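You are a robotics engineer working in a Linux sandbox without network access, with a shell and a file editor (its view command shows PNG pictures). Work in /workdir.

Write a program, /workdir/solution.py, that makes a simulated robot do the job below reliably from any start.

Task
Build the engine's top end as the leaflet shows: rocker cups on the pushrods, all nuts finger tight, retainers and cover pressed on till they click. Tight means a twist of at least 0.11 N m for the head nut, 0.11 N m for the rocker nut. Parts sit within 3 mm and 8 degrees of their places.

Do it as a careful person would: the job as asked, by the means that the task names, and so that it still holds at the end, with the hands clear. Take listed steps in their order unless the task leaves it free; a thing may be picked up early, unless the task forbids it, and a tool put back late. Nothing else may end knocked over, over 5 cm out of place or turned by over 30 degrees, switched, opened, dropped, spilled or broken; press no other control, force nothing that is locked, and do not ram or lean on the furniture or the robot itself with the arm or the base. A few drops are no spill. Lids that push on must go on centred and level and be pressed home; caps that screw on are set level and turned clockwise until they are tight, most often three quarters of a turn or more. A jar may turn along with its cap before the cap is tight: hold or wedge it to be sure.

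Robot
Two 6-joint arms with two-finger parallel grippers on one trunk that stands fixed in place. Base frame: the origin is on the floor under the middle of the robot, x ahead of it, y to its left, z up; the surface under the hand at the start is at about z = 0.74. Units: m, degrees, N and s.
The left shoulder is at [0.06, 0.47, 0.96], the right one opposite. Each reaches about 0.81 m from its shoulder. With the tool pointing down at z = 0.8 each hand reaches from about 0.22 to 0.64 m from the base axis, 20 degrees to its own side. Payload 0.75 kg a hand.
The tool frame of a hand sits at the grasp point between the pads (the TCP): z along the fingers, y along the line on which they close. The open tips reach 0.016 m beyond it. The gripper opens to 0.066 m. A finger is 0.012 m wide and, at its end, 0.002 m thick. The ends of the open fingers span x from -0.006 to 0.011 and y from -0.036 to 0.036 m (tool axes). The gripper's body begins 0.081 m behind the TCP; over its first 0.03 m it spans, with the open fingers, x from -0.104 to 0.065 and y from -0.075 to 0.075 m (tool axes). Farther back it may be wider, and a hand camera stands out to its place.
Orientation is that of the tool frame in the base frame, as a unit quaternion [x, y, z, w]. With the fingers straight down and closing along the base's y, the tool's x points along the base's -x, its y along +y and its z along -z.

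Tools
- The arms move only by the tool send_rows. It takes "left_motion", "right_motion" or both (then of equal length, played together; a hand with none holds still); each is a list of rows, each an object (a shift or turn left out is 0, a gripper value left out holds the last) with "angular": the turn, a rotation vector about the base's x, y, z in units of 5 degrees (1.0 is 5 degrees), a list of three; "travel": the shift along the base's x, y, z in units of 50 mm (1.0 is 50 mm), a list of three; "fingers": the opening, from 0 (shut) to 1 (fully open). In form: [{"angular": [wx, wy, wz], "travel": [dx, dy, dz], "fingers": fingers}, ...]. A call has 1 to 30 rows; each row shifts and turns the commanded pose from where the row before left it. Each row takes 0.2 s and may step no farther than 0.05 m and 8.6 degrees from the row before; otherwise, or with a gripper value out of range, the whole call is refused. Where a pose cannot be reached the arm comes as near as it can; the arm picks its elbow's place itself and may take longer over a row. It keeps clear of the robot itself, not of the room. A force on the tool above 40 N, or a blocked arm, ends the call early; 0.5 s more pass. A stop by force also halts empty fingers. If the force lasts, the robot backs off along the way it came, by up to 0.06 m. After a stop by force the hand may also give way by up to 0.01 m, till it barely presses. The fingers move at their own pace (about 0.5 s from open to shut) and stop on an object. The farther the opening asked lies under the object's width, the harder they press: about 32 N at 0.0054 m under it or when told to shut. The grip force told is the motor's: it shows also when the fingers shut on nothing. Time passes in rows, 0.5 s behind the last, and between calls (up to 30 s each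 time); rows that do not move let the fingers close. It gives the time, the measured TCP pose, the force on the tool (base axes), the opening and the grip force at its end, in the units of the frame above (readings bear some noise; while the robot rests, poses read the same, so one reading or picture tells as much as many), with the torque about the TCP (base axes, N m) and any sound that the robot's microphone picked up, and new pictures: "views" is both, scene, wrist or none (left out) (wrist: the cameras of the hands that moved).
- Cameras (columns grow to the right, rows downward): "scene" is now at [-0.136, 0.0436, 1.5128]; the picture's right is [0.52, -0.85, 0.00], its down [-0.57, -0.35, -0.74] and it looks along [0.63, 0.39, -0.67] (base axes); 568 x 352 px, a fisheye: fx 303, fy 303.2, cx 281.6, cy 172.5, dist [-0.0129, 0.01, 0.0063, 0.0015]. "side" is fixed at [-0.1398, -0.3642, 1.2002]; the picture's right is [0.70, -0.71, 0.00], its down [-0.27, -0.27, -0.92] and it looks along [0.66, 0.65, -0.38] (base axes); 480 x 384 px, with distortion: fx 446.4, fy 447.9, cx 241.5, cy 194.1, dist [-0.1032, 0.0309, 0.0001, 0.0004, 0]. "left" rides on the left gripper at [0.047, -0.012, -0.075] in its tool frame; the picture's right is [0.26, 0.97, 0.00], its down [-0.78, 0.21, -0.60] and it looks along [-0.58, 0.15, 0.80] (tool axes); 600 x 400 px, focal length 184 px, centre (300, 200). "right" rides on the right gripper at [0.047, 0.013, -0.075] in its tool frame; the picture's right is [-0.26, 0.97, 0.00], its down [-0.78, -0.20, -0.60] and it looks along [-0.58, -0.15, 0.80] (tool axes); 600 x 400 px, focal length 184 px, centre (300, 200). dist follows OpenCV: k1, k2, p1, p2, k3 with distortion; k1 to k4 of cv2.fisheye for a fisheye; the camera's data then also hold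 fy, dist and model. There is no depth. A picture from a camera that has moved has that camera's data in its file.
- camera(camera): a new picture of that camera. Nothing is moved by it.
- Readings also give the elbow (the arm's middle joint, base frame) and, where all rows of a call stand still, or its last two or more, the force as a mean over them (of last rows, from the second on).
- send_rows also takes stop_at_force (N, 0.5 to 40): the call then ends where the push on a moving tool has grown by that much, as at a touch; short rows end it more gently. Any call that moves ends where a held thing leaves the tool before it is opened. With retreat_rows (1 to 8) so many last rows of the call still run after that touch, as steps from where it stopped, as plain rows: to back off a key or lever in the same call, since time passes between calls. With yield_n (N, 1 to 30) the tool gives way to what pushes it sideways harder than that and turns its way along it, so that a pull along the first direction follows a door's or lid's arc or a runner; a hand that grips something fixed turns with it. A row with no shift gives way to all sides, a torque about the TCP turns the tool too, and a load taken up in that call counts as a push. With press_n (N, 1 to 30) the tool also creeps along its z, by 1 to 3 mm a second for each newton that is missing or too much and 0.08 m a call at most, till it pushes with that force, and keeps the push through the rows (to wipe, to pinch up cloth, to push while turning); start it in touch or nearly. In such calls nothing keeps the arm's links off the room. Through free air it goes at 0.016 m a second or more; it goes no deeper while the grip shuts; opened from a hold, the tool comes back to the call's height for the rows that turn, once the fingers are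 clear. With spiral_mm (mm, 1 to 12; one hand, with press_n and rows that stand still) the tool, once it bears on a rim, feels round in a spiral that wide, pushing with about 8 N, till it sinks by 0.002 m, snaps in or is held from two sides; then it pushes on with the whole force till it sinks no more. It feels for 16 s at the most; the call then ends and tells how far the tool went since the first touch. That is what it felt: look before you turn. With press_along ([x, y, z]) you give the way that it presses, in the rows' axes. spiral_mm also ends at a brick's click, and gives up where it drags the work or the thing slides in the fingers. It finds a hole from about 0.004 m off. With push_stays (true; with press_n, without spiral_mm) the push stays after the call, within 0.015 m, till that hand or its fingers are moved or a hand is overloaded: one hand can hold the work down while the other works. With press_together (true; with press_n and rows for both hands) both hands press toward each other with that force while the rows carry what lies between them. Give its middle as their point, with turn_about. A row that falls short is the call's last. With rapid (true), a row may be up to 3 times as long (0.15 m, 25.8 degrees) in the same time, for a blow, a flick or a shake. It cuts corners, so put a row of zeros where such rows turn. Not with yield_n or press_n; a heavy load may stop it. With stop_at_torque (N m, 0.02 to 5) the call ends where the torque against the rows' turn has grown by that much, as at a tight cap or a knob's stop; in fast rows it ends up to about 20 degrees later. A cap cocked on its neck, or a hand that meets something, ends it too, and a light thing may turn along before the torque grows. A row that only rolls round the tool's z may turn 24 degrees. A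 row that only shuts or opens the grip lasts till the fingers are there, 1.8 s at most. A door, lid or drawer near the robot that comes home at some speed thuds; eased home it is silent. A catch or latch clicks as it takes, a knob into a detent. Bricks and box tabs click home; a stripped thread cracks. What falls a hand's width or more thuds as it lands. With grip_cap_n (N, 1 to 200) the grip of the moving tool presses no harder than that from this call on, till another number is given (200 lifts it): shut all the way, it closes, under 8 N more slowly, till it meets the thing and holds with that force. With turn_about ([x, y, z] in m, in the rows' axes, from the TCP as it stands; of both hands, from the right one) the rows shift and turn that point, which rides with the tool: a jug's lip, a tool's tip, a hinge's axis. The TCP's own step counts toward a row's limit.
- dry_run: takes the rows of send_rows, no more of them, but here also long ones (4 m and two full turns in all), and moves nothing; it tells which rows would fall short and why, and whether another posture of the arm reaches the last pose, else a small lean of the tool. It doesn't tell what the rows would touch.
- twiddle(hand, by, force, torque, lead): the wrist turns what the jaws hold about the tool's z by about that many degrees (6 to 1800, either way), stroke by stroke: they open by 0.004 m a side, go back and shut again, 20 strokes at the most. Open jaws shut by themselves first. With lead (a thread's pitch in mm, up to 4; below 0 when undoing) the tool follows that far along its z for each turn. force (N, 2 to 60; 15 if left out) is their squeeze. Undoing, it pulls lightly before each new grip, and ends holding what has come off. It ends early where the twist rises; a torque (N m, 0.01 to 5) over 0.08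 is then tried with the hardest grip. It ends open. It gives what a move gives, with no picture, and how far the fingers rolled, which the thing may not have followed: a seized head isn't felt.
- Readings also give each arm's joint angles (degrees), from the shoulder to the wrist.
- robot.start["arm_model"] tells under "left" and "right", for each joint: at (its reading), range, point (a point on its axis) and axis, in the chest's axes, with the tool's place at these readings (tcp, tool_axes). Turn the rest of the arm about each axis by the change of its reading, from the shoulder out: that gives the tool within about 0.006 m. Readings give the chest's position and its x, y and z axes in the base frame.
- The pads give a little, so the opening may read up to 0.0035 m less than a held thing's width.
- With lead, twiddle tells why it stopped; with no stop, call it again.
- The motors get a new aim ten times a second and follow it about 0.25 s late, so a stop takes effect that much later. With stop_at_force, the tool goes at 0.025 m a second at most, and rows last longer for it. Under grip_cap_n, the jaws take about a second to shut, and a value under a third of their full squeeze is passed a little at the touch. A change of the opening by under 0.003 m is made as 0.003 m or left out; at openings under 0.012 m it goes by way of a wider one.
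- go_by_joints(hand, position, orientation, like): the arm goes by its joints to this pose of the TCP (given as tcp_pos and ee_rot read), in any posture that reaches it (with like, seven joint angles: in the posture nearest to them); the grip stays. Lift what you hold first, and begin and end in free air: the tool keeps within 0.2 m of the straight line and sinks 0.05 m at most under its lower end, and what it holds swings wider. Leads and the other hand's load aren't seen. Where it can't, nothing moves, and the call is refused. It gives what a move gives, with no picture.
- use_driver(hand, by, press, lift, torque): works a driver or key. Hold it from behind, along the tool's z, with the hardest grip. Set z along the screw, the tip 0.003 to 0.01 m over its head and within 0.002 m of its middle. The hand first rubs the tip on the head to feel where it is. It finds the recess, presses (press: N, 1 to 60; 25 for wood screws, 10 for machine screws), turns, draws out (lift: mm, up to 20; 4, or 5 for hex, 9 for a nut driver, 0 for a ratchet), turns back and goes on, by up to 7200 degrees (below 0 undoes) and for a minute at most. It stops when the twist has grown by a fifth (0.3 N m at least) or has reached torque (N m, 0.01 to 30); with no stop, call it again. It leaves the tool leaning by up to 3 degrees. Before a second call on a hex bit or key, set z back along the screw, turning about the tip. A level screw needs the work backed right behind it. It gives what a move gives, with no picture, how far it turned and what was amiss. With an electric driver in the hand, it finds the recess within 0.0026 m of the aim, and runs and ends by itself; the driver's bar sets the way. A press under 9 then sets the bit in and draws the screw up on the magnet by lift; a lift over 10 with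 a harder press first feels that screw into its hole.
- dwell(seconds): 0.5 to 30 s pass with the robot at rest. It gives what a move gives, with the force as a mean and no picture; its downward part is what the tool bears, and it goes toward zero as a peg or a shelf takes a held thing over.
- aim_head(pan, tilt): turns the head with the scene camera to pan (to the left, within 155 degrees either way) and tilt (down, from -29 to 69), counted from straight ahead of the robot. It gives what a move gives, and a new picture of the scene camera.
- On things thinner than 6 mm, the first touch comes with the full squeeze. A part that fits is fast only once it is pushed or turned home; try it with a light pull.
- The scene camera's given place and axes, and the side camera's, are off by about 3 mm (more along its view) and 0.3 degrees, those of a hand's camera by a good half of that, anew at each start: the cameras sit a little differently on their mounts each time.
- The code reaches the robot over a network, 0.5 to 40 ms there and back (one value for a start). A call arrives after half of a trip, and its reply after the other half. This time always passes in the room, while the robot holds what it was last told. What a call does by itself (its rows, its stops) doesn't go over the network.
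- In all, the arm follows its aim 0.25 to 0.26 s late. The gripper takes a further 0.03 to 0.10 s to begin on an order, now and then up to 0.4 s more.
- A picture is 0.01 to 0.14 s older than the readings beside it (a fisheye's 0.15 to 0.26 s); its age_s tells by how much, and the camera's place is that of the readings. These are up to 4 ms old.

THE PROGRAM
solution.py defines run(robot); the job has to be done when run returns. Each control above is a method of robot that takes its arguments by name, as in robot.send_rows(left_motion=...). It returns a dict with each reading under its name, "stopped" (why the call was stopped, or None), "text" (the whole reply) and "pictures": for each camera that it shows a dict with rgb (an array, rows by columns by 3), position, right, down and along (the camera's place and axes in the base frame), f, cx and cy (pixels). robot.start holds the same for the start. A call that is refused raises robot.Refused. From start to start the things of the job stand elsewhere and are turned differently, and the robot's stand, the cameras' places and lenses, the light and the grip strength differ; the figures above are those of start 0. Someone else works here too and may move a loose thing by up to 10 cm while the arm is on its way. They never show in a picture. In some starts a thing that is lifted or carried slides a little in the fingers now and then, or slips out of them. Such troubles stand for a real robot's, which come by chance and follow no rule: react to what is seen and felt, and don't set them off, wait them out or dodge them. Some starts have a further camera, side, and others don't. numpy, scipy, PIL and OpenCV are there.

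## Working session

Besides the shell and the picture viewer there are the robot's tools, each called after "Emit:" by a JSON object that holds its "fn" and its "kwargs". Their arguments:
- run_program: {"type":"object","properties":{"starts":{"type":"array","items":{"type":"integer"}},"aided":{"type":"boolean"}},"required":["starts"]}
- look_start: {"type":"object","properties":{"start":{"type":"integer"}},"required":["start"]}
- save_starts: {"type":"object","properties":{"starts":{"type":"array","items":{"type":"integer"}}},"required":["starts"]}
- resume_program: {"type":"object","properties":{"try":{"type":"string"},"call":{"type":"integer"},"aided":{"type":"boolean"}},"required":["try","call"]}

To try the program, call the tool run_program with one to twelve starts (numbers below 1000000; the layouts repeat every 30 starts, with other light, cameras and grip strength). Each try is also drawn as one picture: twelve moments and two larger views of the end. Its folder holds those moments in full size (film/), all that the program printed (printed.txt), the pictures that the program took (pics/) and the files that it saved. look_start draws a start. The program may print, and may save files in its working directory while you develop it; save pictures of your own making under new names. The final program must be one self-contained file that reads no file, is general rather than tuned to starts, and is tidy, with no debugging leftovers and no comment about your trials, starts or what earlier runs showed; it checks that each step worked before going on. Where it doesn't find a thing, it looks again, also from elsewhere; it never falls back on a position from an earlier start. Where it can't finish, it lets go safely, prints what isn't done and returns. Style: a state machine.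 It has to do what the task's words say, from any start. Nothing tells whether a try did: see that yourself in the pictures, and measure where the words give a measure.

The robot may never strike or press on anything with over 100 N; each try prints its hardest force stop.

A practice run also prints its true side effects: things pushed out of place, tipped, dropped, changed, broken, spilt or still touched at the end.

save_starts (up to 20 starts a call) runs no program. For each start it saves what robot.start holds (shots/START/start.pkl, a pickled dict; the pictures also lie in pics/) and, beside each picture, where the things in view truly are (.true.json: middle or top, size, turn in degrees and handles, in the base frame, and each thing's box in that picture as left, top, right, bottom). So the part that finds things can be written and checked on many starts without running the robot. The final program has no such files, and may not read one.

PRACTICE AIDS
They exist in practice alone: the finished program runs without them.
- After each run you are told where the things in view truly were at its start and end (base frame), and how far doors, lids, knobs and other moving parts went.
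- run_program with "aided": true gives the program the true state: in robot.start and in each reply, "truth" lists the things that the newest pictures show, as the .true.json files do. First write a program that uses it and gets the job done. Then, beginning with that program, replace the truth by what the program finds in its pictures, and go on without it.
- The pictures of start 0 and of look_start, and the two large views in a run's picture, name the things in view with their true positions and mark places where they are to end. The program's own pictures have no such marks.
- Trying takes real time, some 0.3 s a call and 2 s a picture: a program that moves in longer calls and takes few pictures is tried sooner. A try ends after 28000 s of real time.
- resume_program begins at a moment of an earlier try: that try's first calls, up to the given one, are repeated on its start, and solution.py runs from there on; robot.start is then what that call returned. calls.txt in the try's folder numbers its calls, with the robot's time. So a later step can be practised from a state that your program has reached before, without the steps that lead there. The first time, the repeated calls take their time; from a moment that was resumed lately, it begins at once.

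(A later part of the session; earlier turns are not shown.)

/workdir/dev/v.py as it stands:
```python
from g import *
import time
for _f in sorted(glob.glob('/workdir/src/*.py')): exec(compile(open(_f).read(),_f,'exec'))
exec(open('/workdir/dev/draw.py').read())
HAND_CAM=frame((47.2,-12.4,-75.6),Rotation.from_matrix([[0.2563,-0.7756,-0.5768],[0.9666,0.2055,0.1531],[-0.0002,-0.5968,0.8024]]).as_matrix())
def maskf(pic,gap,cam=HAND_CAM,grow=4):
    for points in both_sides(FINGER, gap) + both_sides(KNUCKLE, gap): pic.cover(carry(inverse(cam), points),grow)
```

```bash
cd /workdir; cat src/f_world.py
```

```text
# ------------------------------------------------------------------ where things are, and where the hand truly is

OFFSETS, SAGS, DRIFT, FLANGE, MOUNT = (slice(6 * i, 6 * i + 6) for i in range(5))
DRIFT_SIZE = np.radians([0.08, 0.08, 0.1, 0.2, 0.2, 0.25])
HAND = "hand"


class Thing:
    def __init__(self, kind, pose, parent, slot):
        self.kind = kind
        self.pose = pose          # in its parent's frame
        self.parent = parent      # a thing, HAND, or None for the room
        self.slot = slot          # of its pose's error in the filter
        self.watched = False      # fitted by itself, not as a piece of its parent
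        self.shape = kind.shape
        self.support = None       # in the newest picture; None if it was hardly in view


class World:
    """A Kalman filter over the errors of the arm's readings, the camera's mount and the poses of all things."""

    def __init__(self, chain, start):
        self.chain = chain
        tool = frame(np.array(start["left_tcp_pos"]) * 1000, Rotation.from_quat(start["left_ee_rot"]).as_matrix())
        self.mount = inverse(tool) @ Picture(start["pictures"]["left"]).pose
        self.flange = np.eye(4)
        self.errors = np.zeros(18)
        self.spread = np.diag(np.r_[np.radians([1.2, 0.6, 0.8, 3.5, 2.5, 2.5]), np.radians([0.01, 0.3, 0.3, 0.6, 0.6, 0.01]), DRIFT_SIZE,
                                    0.5, 0.5, 0.5, np.radians([0.3, 0.3, 0.3]), 1, 1, 3, np.radians([0.12, 0.12, 0.12])] ** 2)
        self.things = []
        self.q = chain.rest

    def angle_errors(self, q):
        return self.errors[OFFSETS] + self.errors[SAGS] * self.chain.loads(q) + self.errors[DRIFT]

    def true_angles(self, q):
        return q + self.angle_errors(q)

    def tool(self, q=None):
        return self.chain.pose(self.true_angles(self.q if q is None else q)) @ self.flange

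    def solve(self, pose, q=None):
        """The joint readings at which the tool truly has this pose, or None if there are none."""
        wanted = pose @ inverse(self.flange)
        if norm(wanted[:3, 3] - WRIST * wanted[:3, 2] - self.chain.shoulder) > REACH + 7:
            return None
        q = self.chain.seed(wanted) if q is None else self.true_angles(q)
        for _ in range(20):
            reached, motions = self.chain.forward(q)
            step = np.linalg.solve(motions, difference(wanted, reached))
            q = q + step * min(1.0, 0.4 / (abs(step).max() + 1e-12))
            if abs(step).max() < 1e-4:
                q = q - self.angle_errors(q - self.angle_errors(q))
                inside = (q > self.chain.limits[:, 0] + 0.1).all() and (q < self.chain.limits[:, 1] - 0.1).all()
                return q if inside and q[2] > 18 * DEG else None
        return None

    def wrist_bend(self, pose):
        """The wrist is hard to steer where it is nearly straight."""
        q = self.solve(pose)
        return 0.0 if q is None else q[4]

    def arm_is_at(self, q):
        """The part of the arm's error that no model explains fades as the arm moves on, and new error grows."""
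        keep = np.ones(len(self.spread))
        keep[DRIFT] = math.exp(-norm((q - self.q) * (1, 1, 1, 0.6, 0.6, 0.4)) / (30 * DEG) - 0.004)
        self.errors[DRIFT] *= keep[DRIFT]
        self.spread *= np.outer(keep, keep)
        self.spread[DRIFT, DRIFT] += np.diag((1 - keep[DRIFT] ** 2) * DRIFT_SIZE ** 2)
        self.q = q

    def add(self, kind, pose, parent=None):
        size = len(self.spread)
        self.spread = np.pad(self.spread, (0, 6))
        self.things.append(Thing(kind, pose, parent, slice(size, size + 6)))
        return self.things[-1]

    def loosen(self, thing, motions):
        self.spread[thing.slot, thing.slot] += motions @ motions.T

    def put(self, thing, parent, pose, motions):
        """Forgets where a thing was."""
        thing.parent, thing.pose = parent, pose
        self.spread[thing.slot, :] = self.spread[:, thing.slot] = 0
        self.loosen(thing, motions)

    def pose(self, thing):
        if thing is None:
            return np.eye(4)
        return self.tool() if thing == HAND else self.pose(thing.parent) @ thing.pose

    def slopes(self, thing):
        """How each unknown of the filter moves a thing (base frame, about its origin)."""
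        if thing is None:
            return np.zeros((6, len(self.spread)))
        if thing != HAND:
            slopes = self.slopes(thing.parent)
            slopes[:, thing.slot] += adjoint(self.pose(thing))
            return slopes
        pose, motions = self.chain.forward(self.true_angles(self.q))
        slopes = self.slopes(None)
        slopes[:, OFFSETS] = slopes[:, DRIFT] = adjoint(frame(pose[:3, 3])) @ motions
        slopes[:, SAGS] = slopes[:, OFFSETS] * self.chain.loads(self.q)
        slopes[:, FLANGE] = adjoint(pose @ self.flange)
        return slopes

    def hand_over(self, thing, parent):
        """From now on the thing goes with another parent."""
        pose = self.pose(thing)
        change = np.eye(len(self.spread))
        change[thing.slot] = adjoint(inverse(pose)) @ (self.slopes(thing) - self.slopes(parent))
        self.spread = change @ self.spread @ change.T
        thing.parent, thing.pose = parent, inverse(self.pose(parent)) @ pose

    def correct(self, change):
        self.errors += change[:18]
        self.flange, self.mount = moved(self.flange, change[FLANGE]), moved(self.mount, change[MOUNT])
        for thing in self.things:
            thing.pose = moved(thing.pose, change[thing.slot])

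    def tell(self, slopes, misses, sigmas):
        """Takes in what is known without a picture: slopes times the unknowns should come to misses."""
        gain = self.spread @ slopes.T @ np.linalg.inv(slopes @ self.spread @ slopes.T + np.diag(np.square(sigmas)))
        self.correct(gain @ misses)
        self.spread -= gain @ slopes @ self.spread

    def family(self, thing):
        """The shape of a thing with all that is fitted along with it."""
        shape = Shape().add(thing.shape)
        for child in self.things:
            if child.parent is thing and not child.watched:
                shape.add(self.family(child), child.pose)
        return shape

    def camera(self):
        return self.tool() @ self.mount

    def observe(self, picture, thing, shape, screens=(), least=0.45, blur=(0.12, 0.06), count=4):
        """Fits a thing in a picture of the hand's camera, and learns from it if the picture bears it out."""
        pose, camera = self.pose(thing), self.camera()
        slopes = self.slopes(thing) - self.slopes(HAND)
        slopes[:, MOUNT] -= adjoint(camera)
        slopes = adjoint(inverse(pose)) @ slopes
        floor = slack(*blur, inverse(pose) @ self.tool()) if thing is None else slack(*blur)
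        motions = np.linalg.cholesky(slopes @ self.spread @ slopes.T + floor @ floor.T)
        fit = picture.fit(shape, inverse(camera) @ pose, motions, screens, count)
        if fit.support > least:
            gain = self.spread @ slopes.T @ np.linalg.inv(motions).T
            self.correct(gain @ fit.offset)
            self.spread -= gain @ (np.eye(6) - fit.spread) @ gain.T
            self.spread = (self.spread + self.spread.T) / 2
        return fit

    def mask_fingers(self, picture, gap):
        for points in both_sides(FINGER, gap) + both_sides(KNUCKLE, gap):
            picture.cover(carry(inverse(self.mount), points), 1)

    def screens(self, thing, shapes):
        back = inverse(self.camera())
        return [(shape, back @ self.pose(other)) for other, shape in shapes.items() if other is not thing]

    def shapes(self):
        return {thing: self.family(thing) for thing in self.things if thing.watched}

    def length_in_view(self, picture, thing, shapes, tool):
        """How much of a thing's outline the hand's camera would see from this pose of the tool, in pixels."""
        def in_camera(other):
            carried = other.parent == HAND
            return inverse(self.mount) @ other.pose if carried else inverse(tool @ self.mount) @ self.pose(other)

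        screens = [(shape, in_camera(other)) for other, shape in shapes.items() if other is not thing]
        return np.minimum(picture.outline(shapes[thing], in_camera(thing), screens)[2], 4).sum()

    def allow_slip(self, picture, thing, shapes):
        """A part may slide and turn between the pads; the picture tells whether it has."""
        guess, screens = inverse(self.mount) @ thing.pose, self.screens(thing, shapes)
        pads = inverse(thing.pose) @ flat(3, 0, 8)
        motions = slack((3, 0.3, 3), (1, 7, 1), pads)
        firm = picture.fit(thing.shape, guess, slack(0.3, 0.5), screens, 0)
        loose = picture.fit(thing.shape, guess, motions, screens, 6)
        if loose.support > max(firm.support + 0.08, 0.4):
            thing.pose = self.mount @ loose.pose
            self.loosen(thing, motions / 4)

    def study(self, picture, gap):
        """Fits all watched things in a picture of the hand's camera, the best seen first."""
        self.mask_fingers(picture, gap)
        shapes = self.shapes()
        lengths = {thing: self.length_in_view(picture, thing, shapes, self.tool()) for thing in shapes}
        for thing in sorted(shapes, key=lambda t: -lengths[t]):
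            thing.support = None
            if lengths[thing] > (150 if thing.kind.tints else 25):
                if thing.parent == HAND:
                    self.allow_slip(picture, thing, shapes)
                thing.support = self.observe(picture, thing, shapes[thing], self.screens(thing, shapes)).support

    def pinch(self, thing):
        """The shutting pads draw a part to their middle and square it up."""
        self.hand_over(thing, HAND)
        kind = thing.kind
        spot = np.r_[kind.at[:2], min(kind.low + 5, kind.height)]
        self.loosen(thing, slack((0.4, 5, 0.4), (5, 1.0, 5 if kind.period else 0.1), frame(spot, thing.pose[:3, :3].T)))
        for _ in range(2):
            closing, ways = thing.pose[1, :3], [UP]
            if kind.closings:
                ways.append(np.cross(UP, min((spin(c * DEG * UP)[:, 0] for c in kind.closings), key=lambda v: v @ closing)))
            slopes = np.zeros((1 + len(ways), len(self.spread)))
            slopes[:, thing.slot] = [np.r_[closing, np.cross(spot, closing)]] + [np.r_[0, 0, 0, np.cross(way, closing)] for way in ways]
            misses = [-carry(thing.pose, spot)[1]] + [-closing @ way for way in ways]
            self.tell(slopes, np.array(misses), [0.25] + [0.7 * DEG] * len(ways))
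```

```bash
cd /workdir; cat src/g_find.py src/h_hand.py src/i_survey.py src/j_plan.py
```

```text
# ------------------------------------------------------------------ finding the big things from afar

WORK_AREA = np.mgrid[120:860:8.0, -350:950:8.0, TABLE:TABLE + 1].reshape(3, -1).T


def table_places(picture, camera, tints):
    """The places of the work area that lie within the outline of the table's top."""
    green = sample(tints["table"], picture.project(carry(inverse(camera), WORK_AREA))[:, None])[:, 0] > 0.6
    grid = green.reshape(len(np.unique(WORK_AREA[:, 0])), -1).astype(np.uint8)
    grid = cv2.morphologyEx(grid, cv2.MORPH_OPEN, np.ones((4, 4), np.uint8))
    if not grid.any():
        return WORK_AREA
    cv2.fillConvexPoly(grid, cv2.convexHull(cv2.findNonZero(grid)), 1)
    return WORK_AREA[cv2.erode(grid, np.ones((5, 5), np.uint8)).ravel() > 0]


def colour_peaks(picture, camera, tints, kind, places, count):
    """The places, out of a list, round which the picture shows the colours of a kind of thing."""
    back, score = inverse(camera), np.zeros(len(places))
    for name, points, weight in kind.tints:
        where = picture.project(carry(back, places[:, None] + points + kind.rest * UP))
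        score += weight * sample(tints[name] * picture.free, where).mean(1)
    peaks = []
    while len(peaks) < count and score.max() > 0.2:
        peaks.append((places[score.argmax()] + kind.rest * UP, score.max()))
        score[norm(places - places[score.argmax()], axis=1) < 45] = 0
    return peaks


def find_from_afar(picture, camera, tints, kind, shape, screens, places):
    """The pose of a big thing that stands somewhere on the table, and how well the picture bears it out."""
    back, best = inverse(camera), (None, 0.0)
    centred = Shape().add(shape, flat(*-kind.at[:2] * (kind is TRAY)))
    peaks = colour_peaks(picture, camera, tints, kind, places, 3)
    for place, score in peaks:
        if score < 0.7 * peaks[0][1]:
            break
        size = np.ptp(shape.edges[:, :2], axis=0).max()
        yaws = np.arange(-120 * DEG, -60 * DEG, 0.03) if kind is LEAFLET else np.arange(0, kind.period, 14 / size)
        for _, pose in picture.sweep(centred, camera, frame(place), 150 if kind is LEAFLET else 0.1 * size + 12, 3 + size / 150, yaws)[:6]:
            fit = picture.fit(centred, back @ pose, slack((3, 3, 1), (0, 0, 3)), screens, 1)
            if fit.support > best[1]:
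                pose = camera @ fit.pose @ flat(*-kind.at[:2] * (kind is TRAY))
                best = flat(*pose[:2, 3], TABLE + kind.rest, heading(pose)), fit.support
    return best


def find_nearby(world, picture, thing, around, span):
    """The pose of a thing that stands upright somewhere round a place, and how well the hand's picture bears it out."""
    kind, camera, room = thing.kind, world.camera(), Room(world, [thing])
    back, screens = inverse(camera), []
    for other in world.things:
        if other is not thing and other.kind is not LEAFLET:
            screens.append((other.shape, back @ world.pose(other)))
            if not other.kind.tints:
                picture.cover(carry(screens[-1][1], other.kind.skin), 1)
    size = np.ptp(kind.skin[:, :2], axis=0).max()
    yaws = np.arange(0, kind.period, min(7 / size, 0.35)) if kind.period else [0.0]
    if kind.tints:
        yaws = [yaw for yaw in yaws if abs(wrap(yaw, kind.period)) < 50 * DEG]
    tile, found = 20 + size / 8, []
    for dx, dy in np.mgrid[-span:span + tile:2 * tile, -span:span + tile:2 * tile].reshape(2, -1).T:
        for level in (TABLE + kind.rest, TABLE + TRAY.rest)[:1 if kind.tints else 2]:
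            guess = flat(around[0, 3] + dx, around[1, 3] + dy, level, heading(around))
            if math.hypot(dx, dy) < span + tile and (guess[:3, 3] - camera[:3, 3]) @ camera[:3, 2] > 40:
                found += picture.sweep(kind.shape, camera, guess, tile, 1.3 + size / 80, yaws)[:2]
    best = (None, 0.0)
    for _, pose in sorted(found, key=lambda f: -f[0])[:25]:
        fit = picture.fit(kind.shape, back @ pose, slack((1.5, 1.5, 0.3), (0, 0, 4)), screens, 1)
        whole = np.minimum(picture.outline(kind.shape, fit.pose, anywhere=True)[2], 4).sum()
        pose, score = camera @ fit.pose, fit.support * min(1.0, fit.length / (0.6 * whole + 1))
        if score > best[1] and (kind.tints or room.stands_free(kind, pose)):
            best = pose, score
    return best
# ------------------------------------------------------------------ moving the hand among the things


class Trouble(Exception):
    """A step did not work out."""


class Room:
    """All that the hand may run into."""

    def __init__(self, world, without=()):
        self.items = [(thing.kind.shape, inverse(world.pose(thing)), norm(thing.kind.skin, axis=1).max())
                      for thing in world.things if thing.parent != HAND and thing not in without]

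    def clearance(self, points, sizes=0.0, enough=30.0):
        sizes = np.broadcast_to(sizes, len(points))
        least = min(enough, (points[:, 2] - TABLE - sizes).min())
        for shape, back, radius in self.items:
            local = carry(back, points)
            near = norm(local, axis=1) - sizes < radius + least
            if near.any():
                least = min(least, (shape.distance(local[near]) - sizes[near]).min())
        return least

    def stands_free(self, kind, pose):
        """Whether a thing at pose rests on something and runs into nothing."""
        return self.clearance(carry(pose, kind.skin)) > -2.5 and self.clearance(pose[None, :3, 3]) < 2.5


class Hand:
    """The left hand: it goes to true poses, and looks."""

    def __init__(self, robot):
        self.robot = robot
        self.arm = Arm(robot)
        self.world = World(self.arm.chain, robot.start)
        self.picture = None

    @property
    def held(self):
        return next((thing for thing in self.world.things if thing.parent == HAND), None)

    def bear(self, weight):
        """A change of the payload bends the arm in a way that the readings do not show."""
        change = weight - self.arm.stiction.payload
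        self.world.spread[OFFSETS, OFFSETS] += np.diag(np.radians([0.005, 0.03, 0.03, 0.06, 0.06, 0.02]) * change) ** 2
        self.arm.stiction.payload = weight

    def note(self, look):
        """Takes in the arm's newest reply."""
        self.world.arm_is_at(self.arm.q)
        if look:
            data = self.arm.reply.get("pictures", {}).get("left") or self.robot.camera(camera="left")["pictures"]["left"]
            self.picture = Picture(data)
            self.world.study(self.picture, self.arm.gap)

    def look(self):
        self.arm.reply.pop("pictures", None)
        self.note(True)

    def follow(self, path, opening=None, look=False, free=True):
        done = self.arm.follow(path, opening, look, free)
        if self.held and self.arm.gap < self.held.kind.width - 4.5:
            self.note(False)
            raise Trouble(f"the {self.held.kind.name} has left the fingers")
        self.note(look)
        return done

    def fingers(self, opening, look=False, **options):
        self.arm.fingers(opening, look, **options)
        self.note(look)

    def straight_path(self, start, goal, q, step):
        change = difference(goal, start)
        count = int(max(norm(change[:3]) / step, norm(change[3:]) / (6 * DEG))) + 1
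        path = []
        for share in np.arange(1, count + 1) / count:
            q = self.world.solve(nudged(start, share * change), q)
            if q is None:
                return None
            path.append(q)
        return path

    def line(self, goal, step=8.0, point=(0, 0, TIP), still=0.7, **options):
        """Goes straight to goal. Wrist joints that would turn by less than `still` degrees stay at rest, since they
        move in jerks; the arm's big joints then bring the given point of the tool to its place."""
        world, now = self.world, self.arm.q
        path = self.straight_path(world.tool(), goal, now, step)
        if path is None:
            raise Trouble("a pose is out of reach")
        resting = abs(path[-1] - now) < np.radians([0, 0, 0, still, still, still])
        for q in path:
            wanted = carry(world.tool(q), point)
            q[resting] = now[resting]
            for _ in range(2):
                pose, motions = world.chain.forward(world.true_angles(q))
                place = carry(pose @ world.flange, point)
                slope = motions[:3, :3] + np.cross(motions[3:, :3].T, place - pose[:3, 3]).T
                q[:3] += np.linalg.solve(slope.T @ slope + 25 * np.eye(3), slope.T @ (wanted - place))
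        path = np.array(path)
        idle = abs(path - now).max(0) < 0.025 * DEG
        path[:, idle] = now[idle]
        return self.follow(path, **options)

    def home_in(self, goal, beside, above, tries=4, step=3.0, point=(0, 0, TIP), free=True):
        """Goes to a goal that each new picture corrects, till a point of the tool is near enough to its place."""
        for _ in range(tries):
            self.line(goal(), step, point, look=True, free=free)
            miss = carry(self.world.tool(), point) - carry(goal(), point)
            if norm(miss[:2]) < beside and abs(miss[2]) < above:
                return True
        return False

    def drawn_in(self, pose):
        """The pose, drawn toward the shoulder as far as it takes to reach it."""
        away = pose[:3, 3] - WRIST * pose[:3, 2] - self.world.chain.shoulder
        allowed = math.sqrt(max((REACH - 16) ** 2 - away[2] ** 2, 0))
        return frame(pose[:3, 3] - unit(away * (1, 1, 0)) * max(0.0, norm(away[:2]) - allowed), pose[:3, :3])

    def body(self, gaps):
        points, sizes = (np.concatenate(part) for part in zip(*[hand_points(gap) for gap in gaps]))
        if self.held:
            skin = carry(self.held.pose, self.held.kind.skin)
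            points, sizes = np.r_[points, skin], np.r_[sizes, np.zeros(len(skin))]
        return points, sizes

    def travel(self, goal, opening=None, look=True):
        """Goes to goal over everything: up, across and down, no higher than it has to."""
        world, room = self.world, Room(self.world)
        start, first, last = world.tool(), self.arm.q, world.solve(goal)
        if last is None:
            raise Trouble("a pose is out of reach")
        points, sizes = self.body([self.arm.gap] if opening is None else np.linspace(self.arm.gap, opening, 3))

        def clearance(q):
            return room.clearance(carry(world.tool(q), points), sizes)

        ends, best = (clearance(first), clearance(last)), (-1e9, None)
        low, high = sorted((start[2, 3], goal[2, 3]))
        for level in [low] + list(np.arange(high, max(high, TABLE + 340) + 1, 20)):
            corners = [first]
            for pose, q in ((start, first), (goal, last)):
                corners.append(world.solve(self.drawn_in(raised(pose, level - pose[2, 3])), q) if level > pose[2, 3] + 1 else q)
            if any(q is None for q in corners):
                continue
            path, way = self.timed(corners + [last])
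            wanted = np.minimum(18, np.minimum(ends[0] - 1.5 + 0.25 * way, ends[1] - 1.5 + 0.25 * (way[-1] - way)))
            spare = min(clearance(q) - need for q, need in zip(path, wanted))
            if spare > best[0]:
                best = spare, path
            if spare > 0:
                break
        if best[0] < -12:
            raise Trouble("there is no free way")
        if not self.follow(best[1], opening, look):
            raise Trouble("the arm was stopped on its way")

    def view(self, thing, stances, opening=None):
        """Goes to the one of these poses from which a thing is seen best, and looks."""
        world, room, shapes = self.world, Room(self.world), self.world.shapes()
        points, sizes = self.body([opening or self.arm.gap])
        stances = [tool for tool in stances if world.solve(tool) is not None and room.clearance(carry(tool, points), sizes) > 14]
        if stances:
            self.travel(max(stances, key=lambda tool: world.length_in_view(self.picture, thing, shapes, tool)), opening)
        return bool(stances)

    def timed(self, corners):
        """Rows through a list of joint angles, slow at the corners; and the way covered at each row."""
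        path, way = [], [0.0]
        for a, b in zip(corners, corners[1:]):
            change = difference(self.world.chain.pose(b), self.world.chain.pose(a))
            length = max(norm(change[:3]), 4.0 * abs(b - a).max() / DEG)
            if length > 0.5:
                count = int(length / 24 + 2.2)
                shares = (1 - np.cos(np.arange(1, count + 1) * math.pi / count)) / 2
                path += [a + share * (b - a) for share in shares]
                way += list(way[-1] + shares * length)
        return (path, np.array(way[1:])) if path else ([corners[-1]], np.zeros(1))
# ------------------------------------------------------------------ looking for things

RIGHT_REST = (300.0, -400.0, 1060.0)
LOOKOUT = frame((290, 500, 1080), pointing(0))
HEAD_AIMS = ((28, 48), (40, 52), (15, 44))


def stances_round(place, distances, heights, tilts):
    """Poses of the tool all round a place, with the camera looking toward it."""
    return [frame(place + height * UP - distance * spin(yaw * UP)[:, 0], pointing(yaw, tilt * DEG))
            for yaw in np.radians(range(-150, 151, 30)) for distance in distances for height in heights for tilt in tilts]


class Scout:
    """Finds the big things with the head's camera, and all else with the hand's."""

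    def __init__(self, robot, hand):
        self.robot, self.hand, self.world = robot, hand, hand.world

    def clear_view(self):
        start, arm = self.robot.start, self.hand.arm
        shift = np.array(RIGHT_REST) - np.array(start["right_tcp_pos"]) * 1000
        count = int(norm(shift) / 30) + 1
        rise = [{"travel": [0, 0, max(shift[2], 0) / 200]}] * 4
        shift[2] = min(shift[2], 0)
        arm.take(self.robot.send_rows(right_motion=rise + [{"travel": (shift / count / 50).tolist()}] * count, views="none"))
        arm.relax()
        self.hand.note(False)
        self.hand.follow(self.hand.timed([arm.q, self.world.solve(LOOKOUT)])[0], OPEN)

    def find_big(self, things):
        """Looks for big things on the table, from three aims of the head if need be. Returns those not found."""
        world, missing = self.world, list(things)
        for pan, tilt in HEAD_AIMS:
            picture = Picture(self.robot.aim_head(pan=pan, tilt=tilt)["pictures"]["scene"])
            back = inverse(picture.pose)
            tints = picture.tints(carry(back, WORK_AREA[abs(WORK_AREA[:, :2] - (450, 350)).max(1) < 220]))
            places = table_places(picture, picture.pose, tints)
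            for thing in list(missing):
                for other in world.things:
                    if other.kind.tints and other.parent is None and other not in missing:
                        picture.cover(carry(back @ other.pose, other.kind.skin), 1)
                pose, support = find_from_afar(picture, picture.pose, tints, thing.kind, world.family(thing), (), places)
                if support > 0.3:
                    world.put(thing, None, pose, slack((6, 6, 1), (0.1, 0.1, 1.5)))
                    missing.remove(thing)
            if not missing:
                break
        return missing

    def find_kit(self):
        world, kit = self.world, {}
        for kind in (BLOCK, TRAY, GASKET, COVER, LEAFLET, CYLINDER_HEAD):
            kit[kind] = [world.add(kind, np.eye(4))]
            kit[kind][0].watched = kind is not LEAFLET
        big = list(world.things)
        for kind, places in TRAY_PLACES.items():
            kit[kind] = [world.add(kind, flat(x, y), kit[TRAY][0]) for x, y in places]
        for thing in self.find_big(big):
            if thing.kind is not LEAFLET:
                raise Trouble(f"the {thing.kind.name} is nowhere to be seen")
            world.things.remove(thing)
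        cover = kit[COVER][0]
        if abs(wrap(heading(cover.pose) - heading(kit[BLOCK][0].pose))) > 90 * DEG:
            cover.pose = cover.pose @ flat(yaw=math.pi)
        return kit

    def gauge_arm(self, kit):
        """Learns where the fingers are in the hand's picture, and how the arm's readings err."""
        world, hand = self.world, self.hand
        block, tray = world.pose(kit[BLOCK][0])[:3, 3], carry(world.pose(kit[TRAY][0]), (0, 60, 0))
        world.observe(Picture(self.robot.camera(camera="left")["pictures"]["left"]), HAND, finger_shape(hand.arm.gap), least=0.3)
        hand.travel(frame((block[0] - 30, block[1], TABLE + 300), pointing(0)), look=False)
        picture = Picture(self.robot.camera(camera="left")["pictures"]["left"])
        world.mask_fingers(picture, hand.arm.gap)
        everything = Shape()
        for thing, shape in world.shapes().items():
            everything.add(shape, world.pose(thing))
        world.observe(picture, None, everything, least=0.25, blur=(4, 0.5), count=10)
        world.study(picture, hand.arm.gap)
        for (x, y, _), height, yaw, tilt in ((block, 230, -70, 5), (tray, 170, -40, 20), (block, 200, 50, 15), (block, 170, 0, 0)):
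            goal = hand.drawn_in(frame((x, y, TABLE + height), pointing(yaw * DEG, tilt * DEG)))
            if world.solve(goal) is not None:
                hand.travel(goal)

    def turned_round(self, thing):
        """From afar a big thing looks much the same either way round; the hand's picture decides."""
        world = self.world
        screens, motions = world.screens(thing, world.shapes()), slack((5, 5, 1), (0.5, 0.5, 2))
        guess = inverse(world.camera()) @ world.pose(thing)
        fit = self.hand.picture.fit(thing.shape, guess @ flat(yaw=math.pi), motions, screens)
        if fit.support < max(0.45, (thing.support or 0) + 0.05):
            return False
        world.put(thing, thing.parent, inverse(world.pose(thing.parent)) @ world.camera() @ fit.pose, motions / 2)
        return True

    def find_again(self, thing):
        """Looks for a thing that is not where it was thought to be."""
        world, hand = self.world, self.hand
        around = world.pose(thing)
        for yaw in (None, 0, 70, -70, 140, -140):
            if yaw is not None:
                facing = heading(flat(yaw=math.atan2(*(around[:2, 3] - world.chain.shoulder[:2])[::-1]))) + yaw * DEG
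                place = np.r_[around[:2, 3], TABLE + 130] - 20 * spin(facing * UP)[:, 0]
                if not hand.view(thing, [hand.drawn_in(frame(place + height * UP, pointing(facing))) for height in (0, 40, 80)], OPEN):
                    continue
            pose, score = find_nearby(world, hand.picture, thing, around, 105)
            if score > 0.45:
                world.put(thing, thing.parent, inverse(world.pose(thing.parent)) @ pose, slack((2, 2, 0.2), (0.2, 0.2, 6)))
                return
            if thing.kind.tints:
                hand.travel(LOOKOUT, look=False)
                if not self.find_big([thing]):
                    return
        raise Trouble(f"the {thing.kind.name} is nowhere to be seen")
# ------------------------------------------------------------------ choosing grips


def grip_pose(kind, pose, axes, rake=0.0):
    """The tool's pose for taking a thing at pose; with rake, the thing lies that far off the middle of the fingers."""
    tool = frame(carry(pose, kind.at) - axes @ (kind.pinch + (0, rake, 0)), axes)
    lowest = carry(tool, np.concatenate(both_sides(TIP_CORNERS, kind.width + 2 * abs(rake))))[:, 2].min()
    return raised(tool, pose[2, 3] + kind.low - lowest)


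def reach(world, tool):
    return norm(tool[:3, 3] - WRIST * tool[:3, 2] - world.chain.shoulder)


def lever(world, tool):
    """How far out the weight of the hand and its load acts on the shoulder."""
    return norm((tool[:3, 3] - 0.63 * WRIST * tool[:3, 2] - world.chain.shoulder)[:2])


def stance_cost(world, room, tool, opening, rise):
    """How awkward it is to come down by `rise` to this pose of the tool; None if it cannot be done."""
    if max(reach(world, tool), reach(world, raised(tool, rise))) > REACH + 8:
        return None
    q, above = world.solve(tool), world.solve(raised(tool, rise))
    if q is None or above is None or min(q[2], above[2]) < 30 * DEG or abs(q[4]) < 10 * DEG:
        return None
    points, sizes = hand_points(opening)
    clear = [room.clearance(carry(raised(tool, height), points), sizes, 10) for height in (0, 6, 18)]
    if min(clear) < -1.5:
        return None
    return (3 * max(0.0, 1 - min(clear)) + 0.4 * max(0.0, 7 - min(clear[1:])) + (q[5] / (80 * DEG)) ** 2
            + (q[3] / (50 * DEG)) ** 2 + max(0.0, 45 - q[2] / DEG) / 10)


class Grip:
    def __init__(self, thing, yaw, tilt, roll, rake):
        self.kind, self.yaw, self.tilt, self.roll, self.rake = thing.kind, yaw, tilt, roll, rake
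        self.opening = min(OPEN, thing.kind.width + thing.kind.spare + 2 * abs(rake))

    def tool(self, pose, above=0.0):
        """Round things are gripped at a yaw in the room, all others at a yaw of their own."""
        yaw = self.yaw + (heading(pose) if self.kind.closings else 0.0)
        return raised(grip_pose(self.kind, pose, pointing(yaw, self.tilt, self.roll), self.rake), above)


def choose_grip(world, thing, tilts, target, rise):
    """The handiest grip on a thing; if a target is given, the same grip must serve there too."""
    kind, pose, room = thing.kind, world.pose(thing), Room(world, [thing])
    yaws = np.radians([c - 90 for c in kind.closings] if kind.closings else range(-180, 180, 12))
    best = (math.inf, None)
    for rake, roll in ((0, 0), (9, 0), (-9, 0), (18, 0), (-18, 0), (18, 8), (-18, -8), (18, -8), (-18, 8)):
        for tilt in tilts:
            for yaw in yaws:
                cost = abs(tilt - kind.tilt) / 8 + abs(rake) / 3 + abs(roll) + 3 * bool(kind.pitch and tilt)
                grip = Grip(thing, yaw, tilt * DEG, roll * DEG, rake)
                stances = [grip.tool(pose)] + ([] if target is None else [target @ inverse(pose) @ grip.tool(pose)])
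                for tool, opening in zip(stances, (grip.opening, kind.width + 8)):
                    more = stance_cost(world, room, tool, opening, rise) if cost < best[0] else None
                    cost = math.inf if more is None else cost + more
                if cost < best[0]:
                    best = cost, grip
        if kind is not ROCKER:
            break
    return best[1]
```

```bash
cd /workdir; cat src/k_work.py; cat dev/h.py
```

```text
# ------------------------------------------------------------------ the work

TIGHT = 0.2         # N m
LIFTABLE = 435.0    # the longest lever at which the shoulder lifts the cylinder head
TRIES = 7


class Job:
    """One part and its seat, which is given in the frame of the thing that it goes on."""

    def __init__(self, thing, base, seat, gates, stop):
        self.thing, self.kind, self.base, self.seat = thing, thing.kind, base, seat
        self.gates = gates    # the heights over its seat at which the part meets a stud or a hole
        self.stop = stop      # the height to which the hand lowers it
        self.yaw = 0.0
        self.home = None      # where it was picked up
        self.fast = not (self.kind.pitch or self.kind.clicks)
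        self.tries = 0


def list_jobs(kit):
    block, head = kit[BLOCK][0], kit[CYLINDER_HEAD][0]
    steps = [(DOWEL, block, DOWEL_HOLES, -8.0, (8.0,), -1.5),
             (GASKET, block, [(0, 0)], 0.0, (STUD, 12.0), 4.5),
             (CYLINDER_HEAD, block, [(0, 0)], 2.0, (STUD - 2, 10.0), -3.0),
             (HEAD_NUT, block, STUDS, HEAD + 2, (STUD - HEAD - 2,), 7.2),
             (SPRING, head, VALVES, HEAD + 5.4, (32.1, 7.0), -1.0),
             (RETAINER, head, VALVES, HEAD + 27.8, (9.7,), 0.0),
             (PUSHROD, head, PUSHROD_HOLES, -37.5, (HEAD + 42.9, 39.5), -1.0),
             (ROCKER, head, ROCKER_STUDS, HEAD + 39.0, (18.9,), -1.0),
             (ROCKER_NUT, head, ROCKER_STUDS, HEAD + 51.5, (6.4,), 6.3),
             (COVER, head, [(0, 0)], HEAD, (68.0, 6.5), -1.0)]
    return [Job(thing, base, flat(x, y, z), gates, stop)
            for kind, base, places, z, gates, stop in steps for thing, (x, y) in zip(kit[kind], places)]


def is_seen(thing):
    return (thing.support or 0.0) > 0.35


class Builder:
    """The state machine. Each state is a method that does one step, checks it, and names the next state."""

    def __init__(self, robot):
        self.robot = robot
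        self.hand = Hand(robot)
        self.arm, self.world = self.hand.arm, self.hand.world
        self.scout = Scout(robot, self.hand)
        self.jobs, self.job = [], None
        self.state = "survey"

    def step(self):
        try:
            self.state = getattr(self, self.state)()
        except (Trouble, self.robot.Refused) as trouble:
            print(f"{self.state}: {trouble}")
            if self.job is None or self.state in ("give_up", "finish"):
                self.state = "report"
            else:
                self.job.tries += 1
                self.state = "recover" if self.job.tries < TRIES else "give_up"

    # what the states share

    def seat(self):
        return self.world.pose(self.job.base) @ self.job.seat

    def offset(self):
        """The part's pose, seen from its seat."""
        return inverse(self.seat()) @ self.world.pose(self.job.thing)

    def height(self):
        return self.offset()[2, 3]

    def aside(self):
        return norm(self.offset()[:2, 3])

    def aim(self, height):
        """The tool's pose that holds the part at this height over its seat."""
        return self.seat() @ flat(z=height, yaw=self.job.yaw) @ inverse(self.job.thing.pose)

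    def is_threaded(self):
        """Whether the part sits on its stud or in its hole, however far down."""
        return self.aside() < 3.5 and self.height() < self.job.gates[0] + 1.5 and lean(self.offset()) < 12 * DEG

    def move_part(self, height, free=False):
        self.hand.line(self.aim(height), 3.0, self.job.thing.pose[:3, 3], look=True, free=free)

    def line_up(self, height, within, free=True):
        return self.hand.home_in(lambda: self.aim(height), within, 2.0, 5, point=self.job.thing.pose[:3, 3], free=free)

    def sink(self, goal, stride=12.0):
        """Lowers the part in strides; tells whether it got near the goal."""
        while True:
            start = self.height()
            self.move_part(max(goal, start - stride))
            if self.height() < goal + 2.5:
                return True
            if self.height() > start - 1.5:
                return False

    def feel(self):
        """Lets the part find its way off a rim."""
        self.arm.press(8, spiral_mm=3)
        self.shaken()
        self.hand.look()

    def shaken(self):
        """The block stands loose, and may shift when it is pushed."""
        self.world.loosen(self.block, slack((0.5, 0.5, 0.02), (0.01, 0.01, 0.3)))

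    def withdraw(self, spare=22.0):
        """Draws the open fingers up till they are over the part."""
        world, thing = self.world, self.job.thing
        top = carry(world.pose(thing), thing.kind.skin)[:, 2].max()
        rise = np.clip(top + spare - carry(world.tool(), (0, 0, TIP))[2], 5, 90)
        self.hand.line(self.hand.drawn_in(raised(world.tool(), rise)), 6.0, look=True, free=False)

    # the states

    def survey(self):
        self.scout.clear_view()
        kit = self.scout.find_kit()
        self.scout.gauge_arm(kit)
        self.block, self.tray = kit[BLOCK][0], kit[TRAY][0]
        self.scout.turned_round(self.block)
        self.jobs = list_jobs(kit)
        return "next"

    def next(self):
        if not self.jobs:
            return "finish"
        self.job = self.jobs[0]
        thing = self.job.thing
        if not thing.watched:
            thing.watched = True
            self.world.loosen(thing, slack((0.7, 0.7, 0.1), (0.2, 0.2, 1)))
        return "approach"

    def approach(self):
        """Brings the open fingers over the part, and makes sure that it is there."""
        job, hand, world, thing, kind = self.job, self.hand, self.world, self.job.thing, self.job.kind
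        planned, threaded = world.pose(thing), self.is_threaded()
        keyed = kind.period and kind.period > 2 and not threaded
        tilts = [0] if kind.pitch and threaded else range(0, 52, 4)
        self.grip = choose_grip(world, thing, tilts, raised(self.seat(), max(job.stop, 0)) if keyed else None, kind.rise)
        if self.grip is None:
            raise Trouble(f"there is no way to grip the {kind.name}")
        hand.travel(self.grip.tool(world.pose(thing), kind.height - kind.low + 30), self.grip.opening)
        if kind.tints and kind is not COVER and not threaded and self.scout.turned_round(thing):
            return "approach"
        if not is_seen(thing):
            return "search"
        change = difference(world.pose(thing), planned)
        return "approach" if norm(change[:3]) > 12 or kind.closings and norm(change[3:]) > 12 * DEG else "grasp"

    def search(self):
        self.job.tries += 1
        if self.job.tries >= TRIES:
            return "give_up"
        self.scout.find_again(self.job.thing)
        return "approach"

    def grasp(self):
        job, hand, world, thing, kind = self.job, self.hand, self.world, self.job.thing, self.job.kind
        hand.home_in(lambda: self.grip.tool(world.pose(thing), kind.height - kind.low + 5), 2.2, 3.0, 3, 8.0)
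        if thing.support is not None and thing.support < 0.25:
            self.withdraw(40)
            return "search"
        hand.home_in(lambda: self.grip.tool(world.pose(thing)), 1.6, 1.3, 3, 4.0, free=False)
        threaded = self.is_threaded()
        if kind.pitch and threaded:
            return "screw"
        hand.fingers(0, grip_cap_n=kind.force)
        if not -3.6 < self.arm.gap - kind.width < 1.5:
            raise Trouble(f"the fingers missed the {kind.name}")
        job.home = job.home if threaded else world.pose(thing)
        world.pinch(thing)
        self.clicks = self.arm.clicks
        if threaded:
            job.yaw = heading(self.offset()) if not kind.period else 0.0
            return "insert"
        return "lift"

    def lift(self):
        job, hand, world = self.job, self.hand, self.world
        if job.kind.weight:
            self.slide_nearer(LIFTABLE - 20 * job.tries)
        start = world.tool()
        hand.bear(job.kind.weight)
        hand.line(raised(start, job.kind.rise), 5.0, look=True, free=False)
        world.loosen(self.tray, slack((0.2, 0.2, 0.01), (0.01, 0.01, 0.05)))
        if world.tool()[2, 3] < start[2, 3] + job.kind.rise / 2:
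            hand.bear(0.0)
            hand.line(start, 5.0, look=True, free=False)
            job.tries += 1
            return "lift" if job.tries < TRIES else "give_up"
        if job.kind is GASKET and job.home[2, 3] < TABLE + 30 and not any(t.kind is STAND for t in world.things):
            world.add(STAND, job.home)
        return "carry"

    def slide_nearer(self, limit):
        """The shoulder cannot lift the cylinder head from far out, so it is first slid inward over the table."""
        hand, world = self.hand, self.world
        room, (points, sizes) = Room(world), hand.body([self.arm.gap])
        for _ in range(3):
            start = world.tool()
            best, inward = (lever(world, start) - 5, None), unit((world.chain.shoulder - start[:3, 3]) * (1, 1, 0))
            if best[0] < limit - 5:
                return
            for bearing in np.radians(range(-75, 76, 15)):
                for distance in range(6, 130, 6):
                    tool = frame(start[:3, 3] + distance * spin(bearing * UP) @ inward, start[:3, :3])
                    q = world.solve(tool, self.arm.q)
                    if q is None or abs(q[4]) < 7 * DEG or room.clearance(carry(raised(tool, 8), points), sizes) < 4:
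                        break
                    cost = max(lever(world, tool), limit - 12) + 0.03 * distance
                    best = min(best, (cost, tool), key=lambda pair: pair[0])
            if best[1] is None:
                return
            hand.line(best[1], 4.0, look=True, free=False)

    def carry(self):
        job, hand, world, kind = self.job, self.hand, self.world, self.job.kind
        room, best = Room(world), (math.inf, None)
        for job.yaw in [0.0] if kind.period and kind.period > 2 else np.radians(range(0, 360, 10)):
            cost = stance_cost(world, room, self.aim(max(job.stop, 0)), kind.width + 8, job.gates[0] + 10)
            if cost is not None and cost < best[0]:
                best = cost, job.yaw
        if best[1] is None:
            raise Trouble(f"the hand does not fit where the {kind.name} goes")
        job.yaw = best[1]
        hover = self.aim(job.gates[0] + 22)
        if kind is CYLINDER_HEAD:
            beside = [frame(hover[:3, 3] + distance * spin(bearing * UP)[:, 0], hover[:3, :3])
                      for distance in (110, 150) for bearing in np.radians(range(0, 360, 20))]
            hand.view(job.base, [tool for tool in beside if lever(world, tool) < LIFTABLE and abs(world.wrist_bend(tool)) > 10 * DEG])
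        hand.travel(self.aim(job.gates[0] + 22))
        if job.base.support is not None and job.base.support < 0.25:
            raise Trouble(f"the {job.base.kind.name} is not where it was")
        return "start_nut" if kind.pitch else "insert"

    def insert(self):
        job = self.job
        for gate in job.gates:
            if self.height() > gate - 2.5:
                self.pass_gate(gate, gate == job.gates[0])
        if not self.sink(job.stop) and self.height() > max(job.stop, 0) + 3:
            self.feel()
            if self.height() > max(job.stop, 0) + 3:
                raise Trouble(f"the {job.kind.name} does not go home")
        return "press" if job.kind.clicks else "release"

    def pass_gate(self, gate, first):
        """Gets the part over the tip of a stud, or into the mouth of a hole."""
        job = self.job
        within = 2.5 if first and job.kind is COVER else 0.7
        if not first and self.height() > gate + 5:
            self.sink(gate + 3)
        for attempt in range(3):
            if first or attempt or self.aside() > 1.0:
                self.line_up(gate + 3, within, first)
            if self.sink(max(gate - 6, job.stop), 8.0) or self.height() < gate - 3:
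                return
            self.feel()
            if self.height() < gate - 3:
                return
        raise Trouble(f"the {job.kind.name} does not go on")

    def start_nut(self):
        """Sets a nut on the tip of its stud."""
        job = self.job
        for _ in range(6):
            self.line_up(job.gates[0] + 2.2, 0.6)
            self.move_part(job.stop - 2.0)
            if self.height() > job.stop + 1.0:
                self.move_part(job.stop - 3.0)
            if self.aside() < 0.85 and self.height() < job.stop + 1.2:
                upright = lean(inverse(self.seat()) @ self.world.tool() @ frame(axes=pointing(0))) < 3.5 * DEG
                return "screw" if upright and abs(job.thing.pose[0, 3]) < 2.5 else "release"
        raise Trouble(f"the {job.kind.name} does not sit on its stud")

    def screw(self):
        job, hand, world, thing, kind = self.job, self.hand, self.world, self.job.thing, self.job.kind
        height = min(self.height(), job.stop)
        for _ in range(6):
            rolled, tight = self.arm.twiddle(900, kind.pitch, TIGHT)
            height = max(0.0, height - rolled / 360 * kind.pitch)
            world.put(thing, job.base, job.seat @ flat(z=height), slack((0.15, 0.15, 1.5), (0.3, 0.3, 20)))
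            self.shaken()
            if self.arm.gap < kind.width + 5:
                hand.fingers(kind.width + 9)
            hand.look()
            height = self.height()
            if tight and height < 2.0:
                job.fast = True
                break
            if rolled < 200 or thing.support is not None and thing.support < 0.25:
                break
            yaw = math.atan2(-world.tool()[0, 1], world.tool()[1, 1])
            miss = difference(world.tool(), grip_pose(kind, world.pose(thing), pointing(yaw)))
            if norm(miss[:2]) > 1.5 or abs(miss[2]) > 2.5 or norm(miss[3:]) > 2.5 * DEG:
                hand.home_in(lambda: grip_pose(kind, world.pose(thing), pointing(yaw)), 1.2, 1.5, 2, free=False)
        self.withdraw()
        return "check"

    def press(self):
        for force in (21, 26, 30):
            if self.arm.clicks == self.clicks:
                self.arm.press(force)
        self.job.fast = self.arm.clicks > self.clicks
        self.shaken()
        self.hand.note(False)
        return "release"

    def release(self):
        job, hand = self.job, self.hand
        self.world.hand_over(job.thing, job.base)
        self.world.loosen(job.thing, slack((0.7, 0.7, 3.0 if job.kind is GASKET else 1.2), 0.7 if job.kind.tints else 2))
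        if job.kind.weight:
            hand.bear(0.0)
            self.arm.relax()
        self.shaken()
        hand.fingers(min(OPEN, job.kind.width + 9))
        self.withdraw()
        return "check"

    def check(self):
        """Looks whether the part has stayed in its place."""
        job, world, thing, kind = self.job, self.world, self.job.thing, self.job.kind
        if not is_seen(thing):
            self.hand.view(thing, stances_round(self.seat()[:3, 3] + kind.height * UP, (0, 30), (45, 70), (0, 15)))
        if not is_seen(thing):
            return "search"
        offset = self.offset()
        turn = abs(heading(offset)) if kind.period and kind.period > 2 else 0.0
        if job.fast and self.aside() < 2.5 and offset[2, 3] < 2.5 and max(lean(offset), turn) < 6.5 * DEG:
            if kind is CYLINDER_HEAD:
                world.put(thing, job.base, job.seat, slack((0.4, 0.4, 0.4), (0.1, 0.1, 0.3)))
            else:
                world.put(thing, job.base, job.seat @ flat(yaw=heading(offset)), slack(0.1, 0.1))
                thing.watched = False
            self.jobs.pop(0)
            return "next"
        if kind.pitch and not job.fast and self.is_threaded():
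            job.tries += 1
            return "approach" if job.tries < TRIES else "give_up"
        raise Trouble(f"the {kind.name} is not home")

    def recover(self):
        """Gets the hand back into free air, with the part or without it."""
        job, hand, world, thing = self.job, self.hand, self.world, self.job.thing
        self.arm.relax()
        hand.note(False)
        if hand.held and self.arm.gap > job.kind.width - 4.5:
            rise = job.gates[0] + 12 - self.height() if self.aside() < 15 else 15.0
            hand.line(raised(world.tool(), max(rise, 3.0)), 5.0, look=True, free=False)
            return "carry"
        if hand.held:
            world.hand_over(thing, None)
            world.loosen(thing, slack(3, 5))
            hand.bear(0.0)
        hand.fingers(min(OPEN, job.kind.width + job.kind.spare))
        self.withdraw()
        return "approach"

    def give_up(self):
        """Puts back what the hand holds, or leaves it where it is guided."""
        job, hand, world = self.job, self.hand, self.world
        if hand.held:
            if not self.is_threaded():
                hand.travel(raised(job.home, job.kind.rise) @ inverse(job.thing.pose))
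                for height in (job.kind.rise / 2, 0.0):
                    hand.home_in(lambda: raised(job.home, height) @ inverse(job.thing.pose), 1.0, 2.0, 3, free=False)
            world.hand_over(job.thing, None)
            hand.bear(0.0)
            self.arm.relax()
            hand.fingers(min(OPEN, job.kind.width + 9))
            self.withdraw()
        return "finish"

    def finish(self):
        self.hand.travel(LOOKOUT, look=False)
        return "report"

    def report(self):
        if self.job is None:
            print("Not done: nothing has been fitted.")
        elif self.jobs:
            print("Not done:", ", ".join(job.kind.name for job in self.jobs))
        else:
            print("The top end is built.")
        return None


def run(robot):
    builder = Builder(robot)
    while builder.state:
        builder.step()
"""Development harness: logging, checkpoints."""
import os
for _k in ('OMP_NUM_THREADS','OPENBLAS_NUM_THREADS'): os.environ[_k]='1'
from v import *
from rec import *
import v as _v, io, re, sys
np.set_printoptions(suppress=True,linewidth=200,precision=2)
KINDS={k.name:k for k in vars(_v).values() if isinstance(k,Kind)}
LOG=[None]
def log(*a):
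    if LOG[0] is None: LOG[0]=open('log.txt','w')
    print(*a,file=LOG[0],flush=True)
def both(*a): log('!!',*a);print(*a)
_v.print=both
class P(pickle.Pickler):
    def persistent_id(s,o):
        if isinstance(o,Kind): return 'k'+o.name
        if isinstance(o,(Rec,Play)): return 'robot'
        if isinstance(o,Picture): return 'none'
        if isinstance(o,Shape):
            for k in KINDS.values():
                if k.shape is o: return 's'+k.name
        if isinstance(o,np.ndarray) and o.ndim==3 and o.dtype==np.uint8: return 'none'
def save(b,tag=''):
    with open('ck_%04d_%.2f.pkl'%(b.robot.n,b.hand.arm.reply['t']),'wb') as f: P(f).dump((b,b.robot.n))
def restore(path,robot):
    class U(pickle.Unpickler):
        def persistent_load(s,i): return robot if i=='robot' else None if i=='none' else KINDS[i[1:]] if i[0]=='k' else KINDS[i[1:]].shape
    b,robot.n=U(open(path,'rb')).load();return b
def begin(robot):
    robot=Rec(robot)
    if robot.start['t']>1:
        c=glob.glob('/workdir/runs/*_start%s/ck_*.pkl'%os.getcwd().split('start')[-1]);c=[f for f in c if abs(float(f.split('_')[-1][:-4])-robot.start['t'])<2.5]
        for f in sorted(c,reverse=True):
            b=restore(f,robot)
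            if np.abs(np.array(b.hand.arm.reply['left_joint angles'])-robot.start['left_joint angles']).max()<0.25:
                both('resumed',f);robot.base=robot.n;robot._put('resumed',{},f)
                b.hand.picture=Picture(robot.start['pictures']['left']);b.world.mask_fingers(b.hand.picture,b.arm.gap);return b
        raise SystemExit('no checkpoint')
    return Builder(robot)
def pose6(p): return '%s %s'%(p[:3,3].round(1),(spin_vector(p[:3,:3])/DEG).round(1))
def state(hand):
    r=hand.arm.reply
    return 'F%s gap %.1f/%.0fN'%(np.array(r['left_ft_force']).round(0).astype(int),hand.arm.gap,r['left_grasp_force'])
def sups(w): return ' '.join('%s:%.2f'%(t.kind.name.replace(' ','')[:7],t.support) for t in w.things if t.watched and t.support is not None)
def extra(r):
    keep=[l for l in r['text'].split('\n') if not re.match(r'(t|left joints allow.*|(left|right)_mean force|left_\w+( angles)?|right_\w+( angles)?|chest \w+|head pan, tilt|truth)\s*:',l)]
    return ' | '.join(keep)[:300]
B=[None]
def off():
    b=B[0]
    if b is None or b.job is None: return ''
    o=b.offset()
    return 'OFF '+pose6(o) if norm(o[:2,3])<15 else ''
def wrap_method(cls,name):
    f=getattr(cls,name)
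    def g(s,*a,**k):
        r=f(s,*a,**k);w=s.world
        e=''
        if a and isinstance(a[0],np.ndarray) and a[0].shape==(4,4):
            d=difference(w.tool(),a[0]);e='err %s %s'%((carry(w.tool(),(0,0,TIP))-carry(a[0],(0,0,TIP))).round(1),(d[3:]/DEG).round(1))
        look=k.get('look',name in('travel','look'))
        log(' ',s.robot.n,'t%.0f'%s.arm.reply['t'],name,e,state(s),sups(w) if look else '',('held %s %.0f'%(s.held.pose[:3,3].round(1),180-lean(s.held.pose)/DEG)) if s.held and look else '',off() if look else '')
        return r
    setattr(cls,name,g)
for n in('line','travel','fingers','look'): wrap_method(Hand,n)
_take=Arm.take
def take(s,reply):
    e=extra(reply) if 'text' in reply and reply is not s.robot.start else ''
    if e: log('    >>',s.robot.n,e)
    return _take(s,reply)
Arm.take=take
_slip=World.allow_slip
def slip(s,pic,thing,shapes):
    p=thing.pose;_slip(s,pic,thing,shapes)
    if p is not thing.pose: log('    SLIP',pose6(thing.pose@inverse(p)),(thing.pose[:3,3]-p[:3,3]).round(1))
World.allow_slip=slip
_near=_v.find_nearby
def near(*a,**k):
    r=_near(*a,**k);log('    nearby %.2f'%r[1],pose6(r[0]) if r[0] is not None else '');return r
_v.find_nearby=near
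_study=World.study
def study(s,pic,gap):
    _study(s,pic,gap)
    if B[0]:
        back=inverse(s.camera());sh=s.shapes()
        uv=[pic.project(carry(back@s.pose(t),pic.outline(sh[t],back@s.pose(t),s.screens(t,sh))[0])).astype(np.float32) for t in sh]
        pickle.dump((uv,[t.kind.name for t in sh],cv2.imencode('.jpg',pic.rgb[:,:,::-1],[1,95])[1]),open('ov_%04d.pkl'%B[0].robot.n,'wb'))
World.study=study
def go(b,until=None):
    B[0]=b;t0=time.process_time();last=None
    while b.state:
        if b.state!='survey' and b.robot.n!=last and b.state in('approach','carry','insert','start_nut','recover','search','screw','press'): save(b);last=b.robot.n
        st=b.state;log('==',b.robot.n,st,b.job.kind.name if b.job else '','left',len(b.jobs),'tries',b.job.tries if b.job else 0,'cpu %.0f'%(time.process_time()-t0))
        b.step()
        if st=='approach' and getattr(b,'grip',None): g=b.grip;log('    grip yaw %.0f tilt %.0f rake %.0f'%(g.yaw/DEG,g.tilt/DEG,g.rake),(b.arm.q/DEG).round(0),pose6(b.world.pose(b.job.thing)))
        if until and until(b): save(b);break
def run(robot): go(begin(robot))
```

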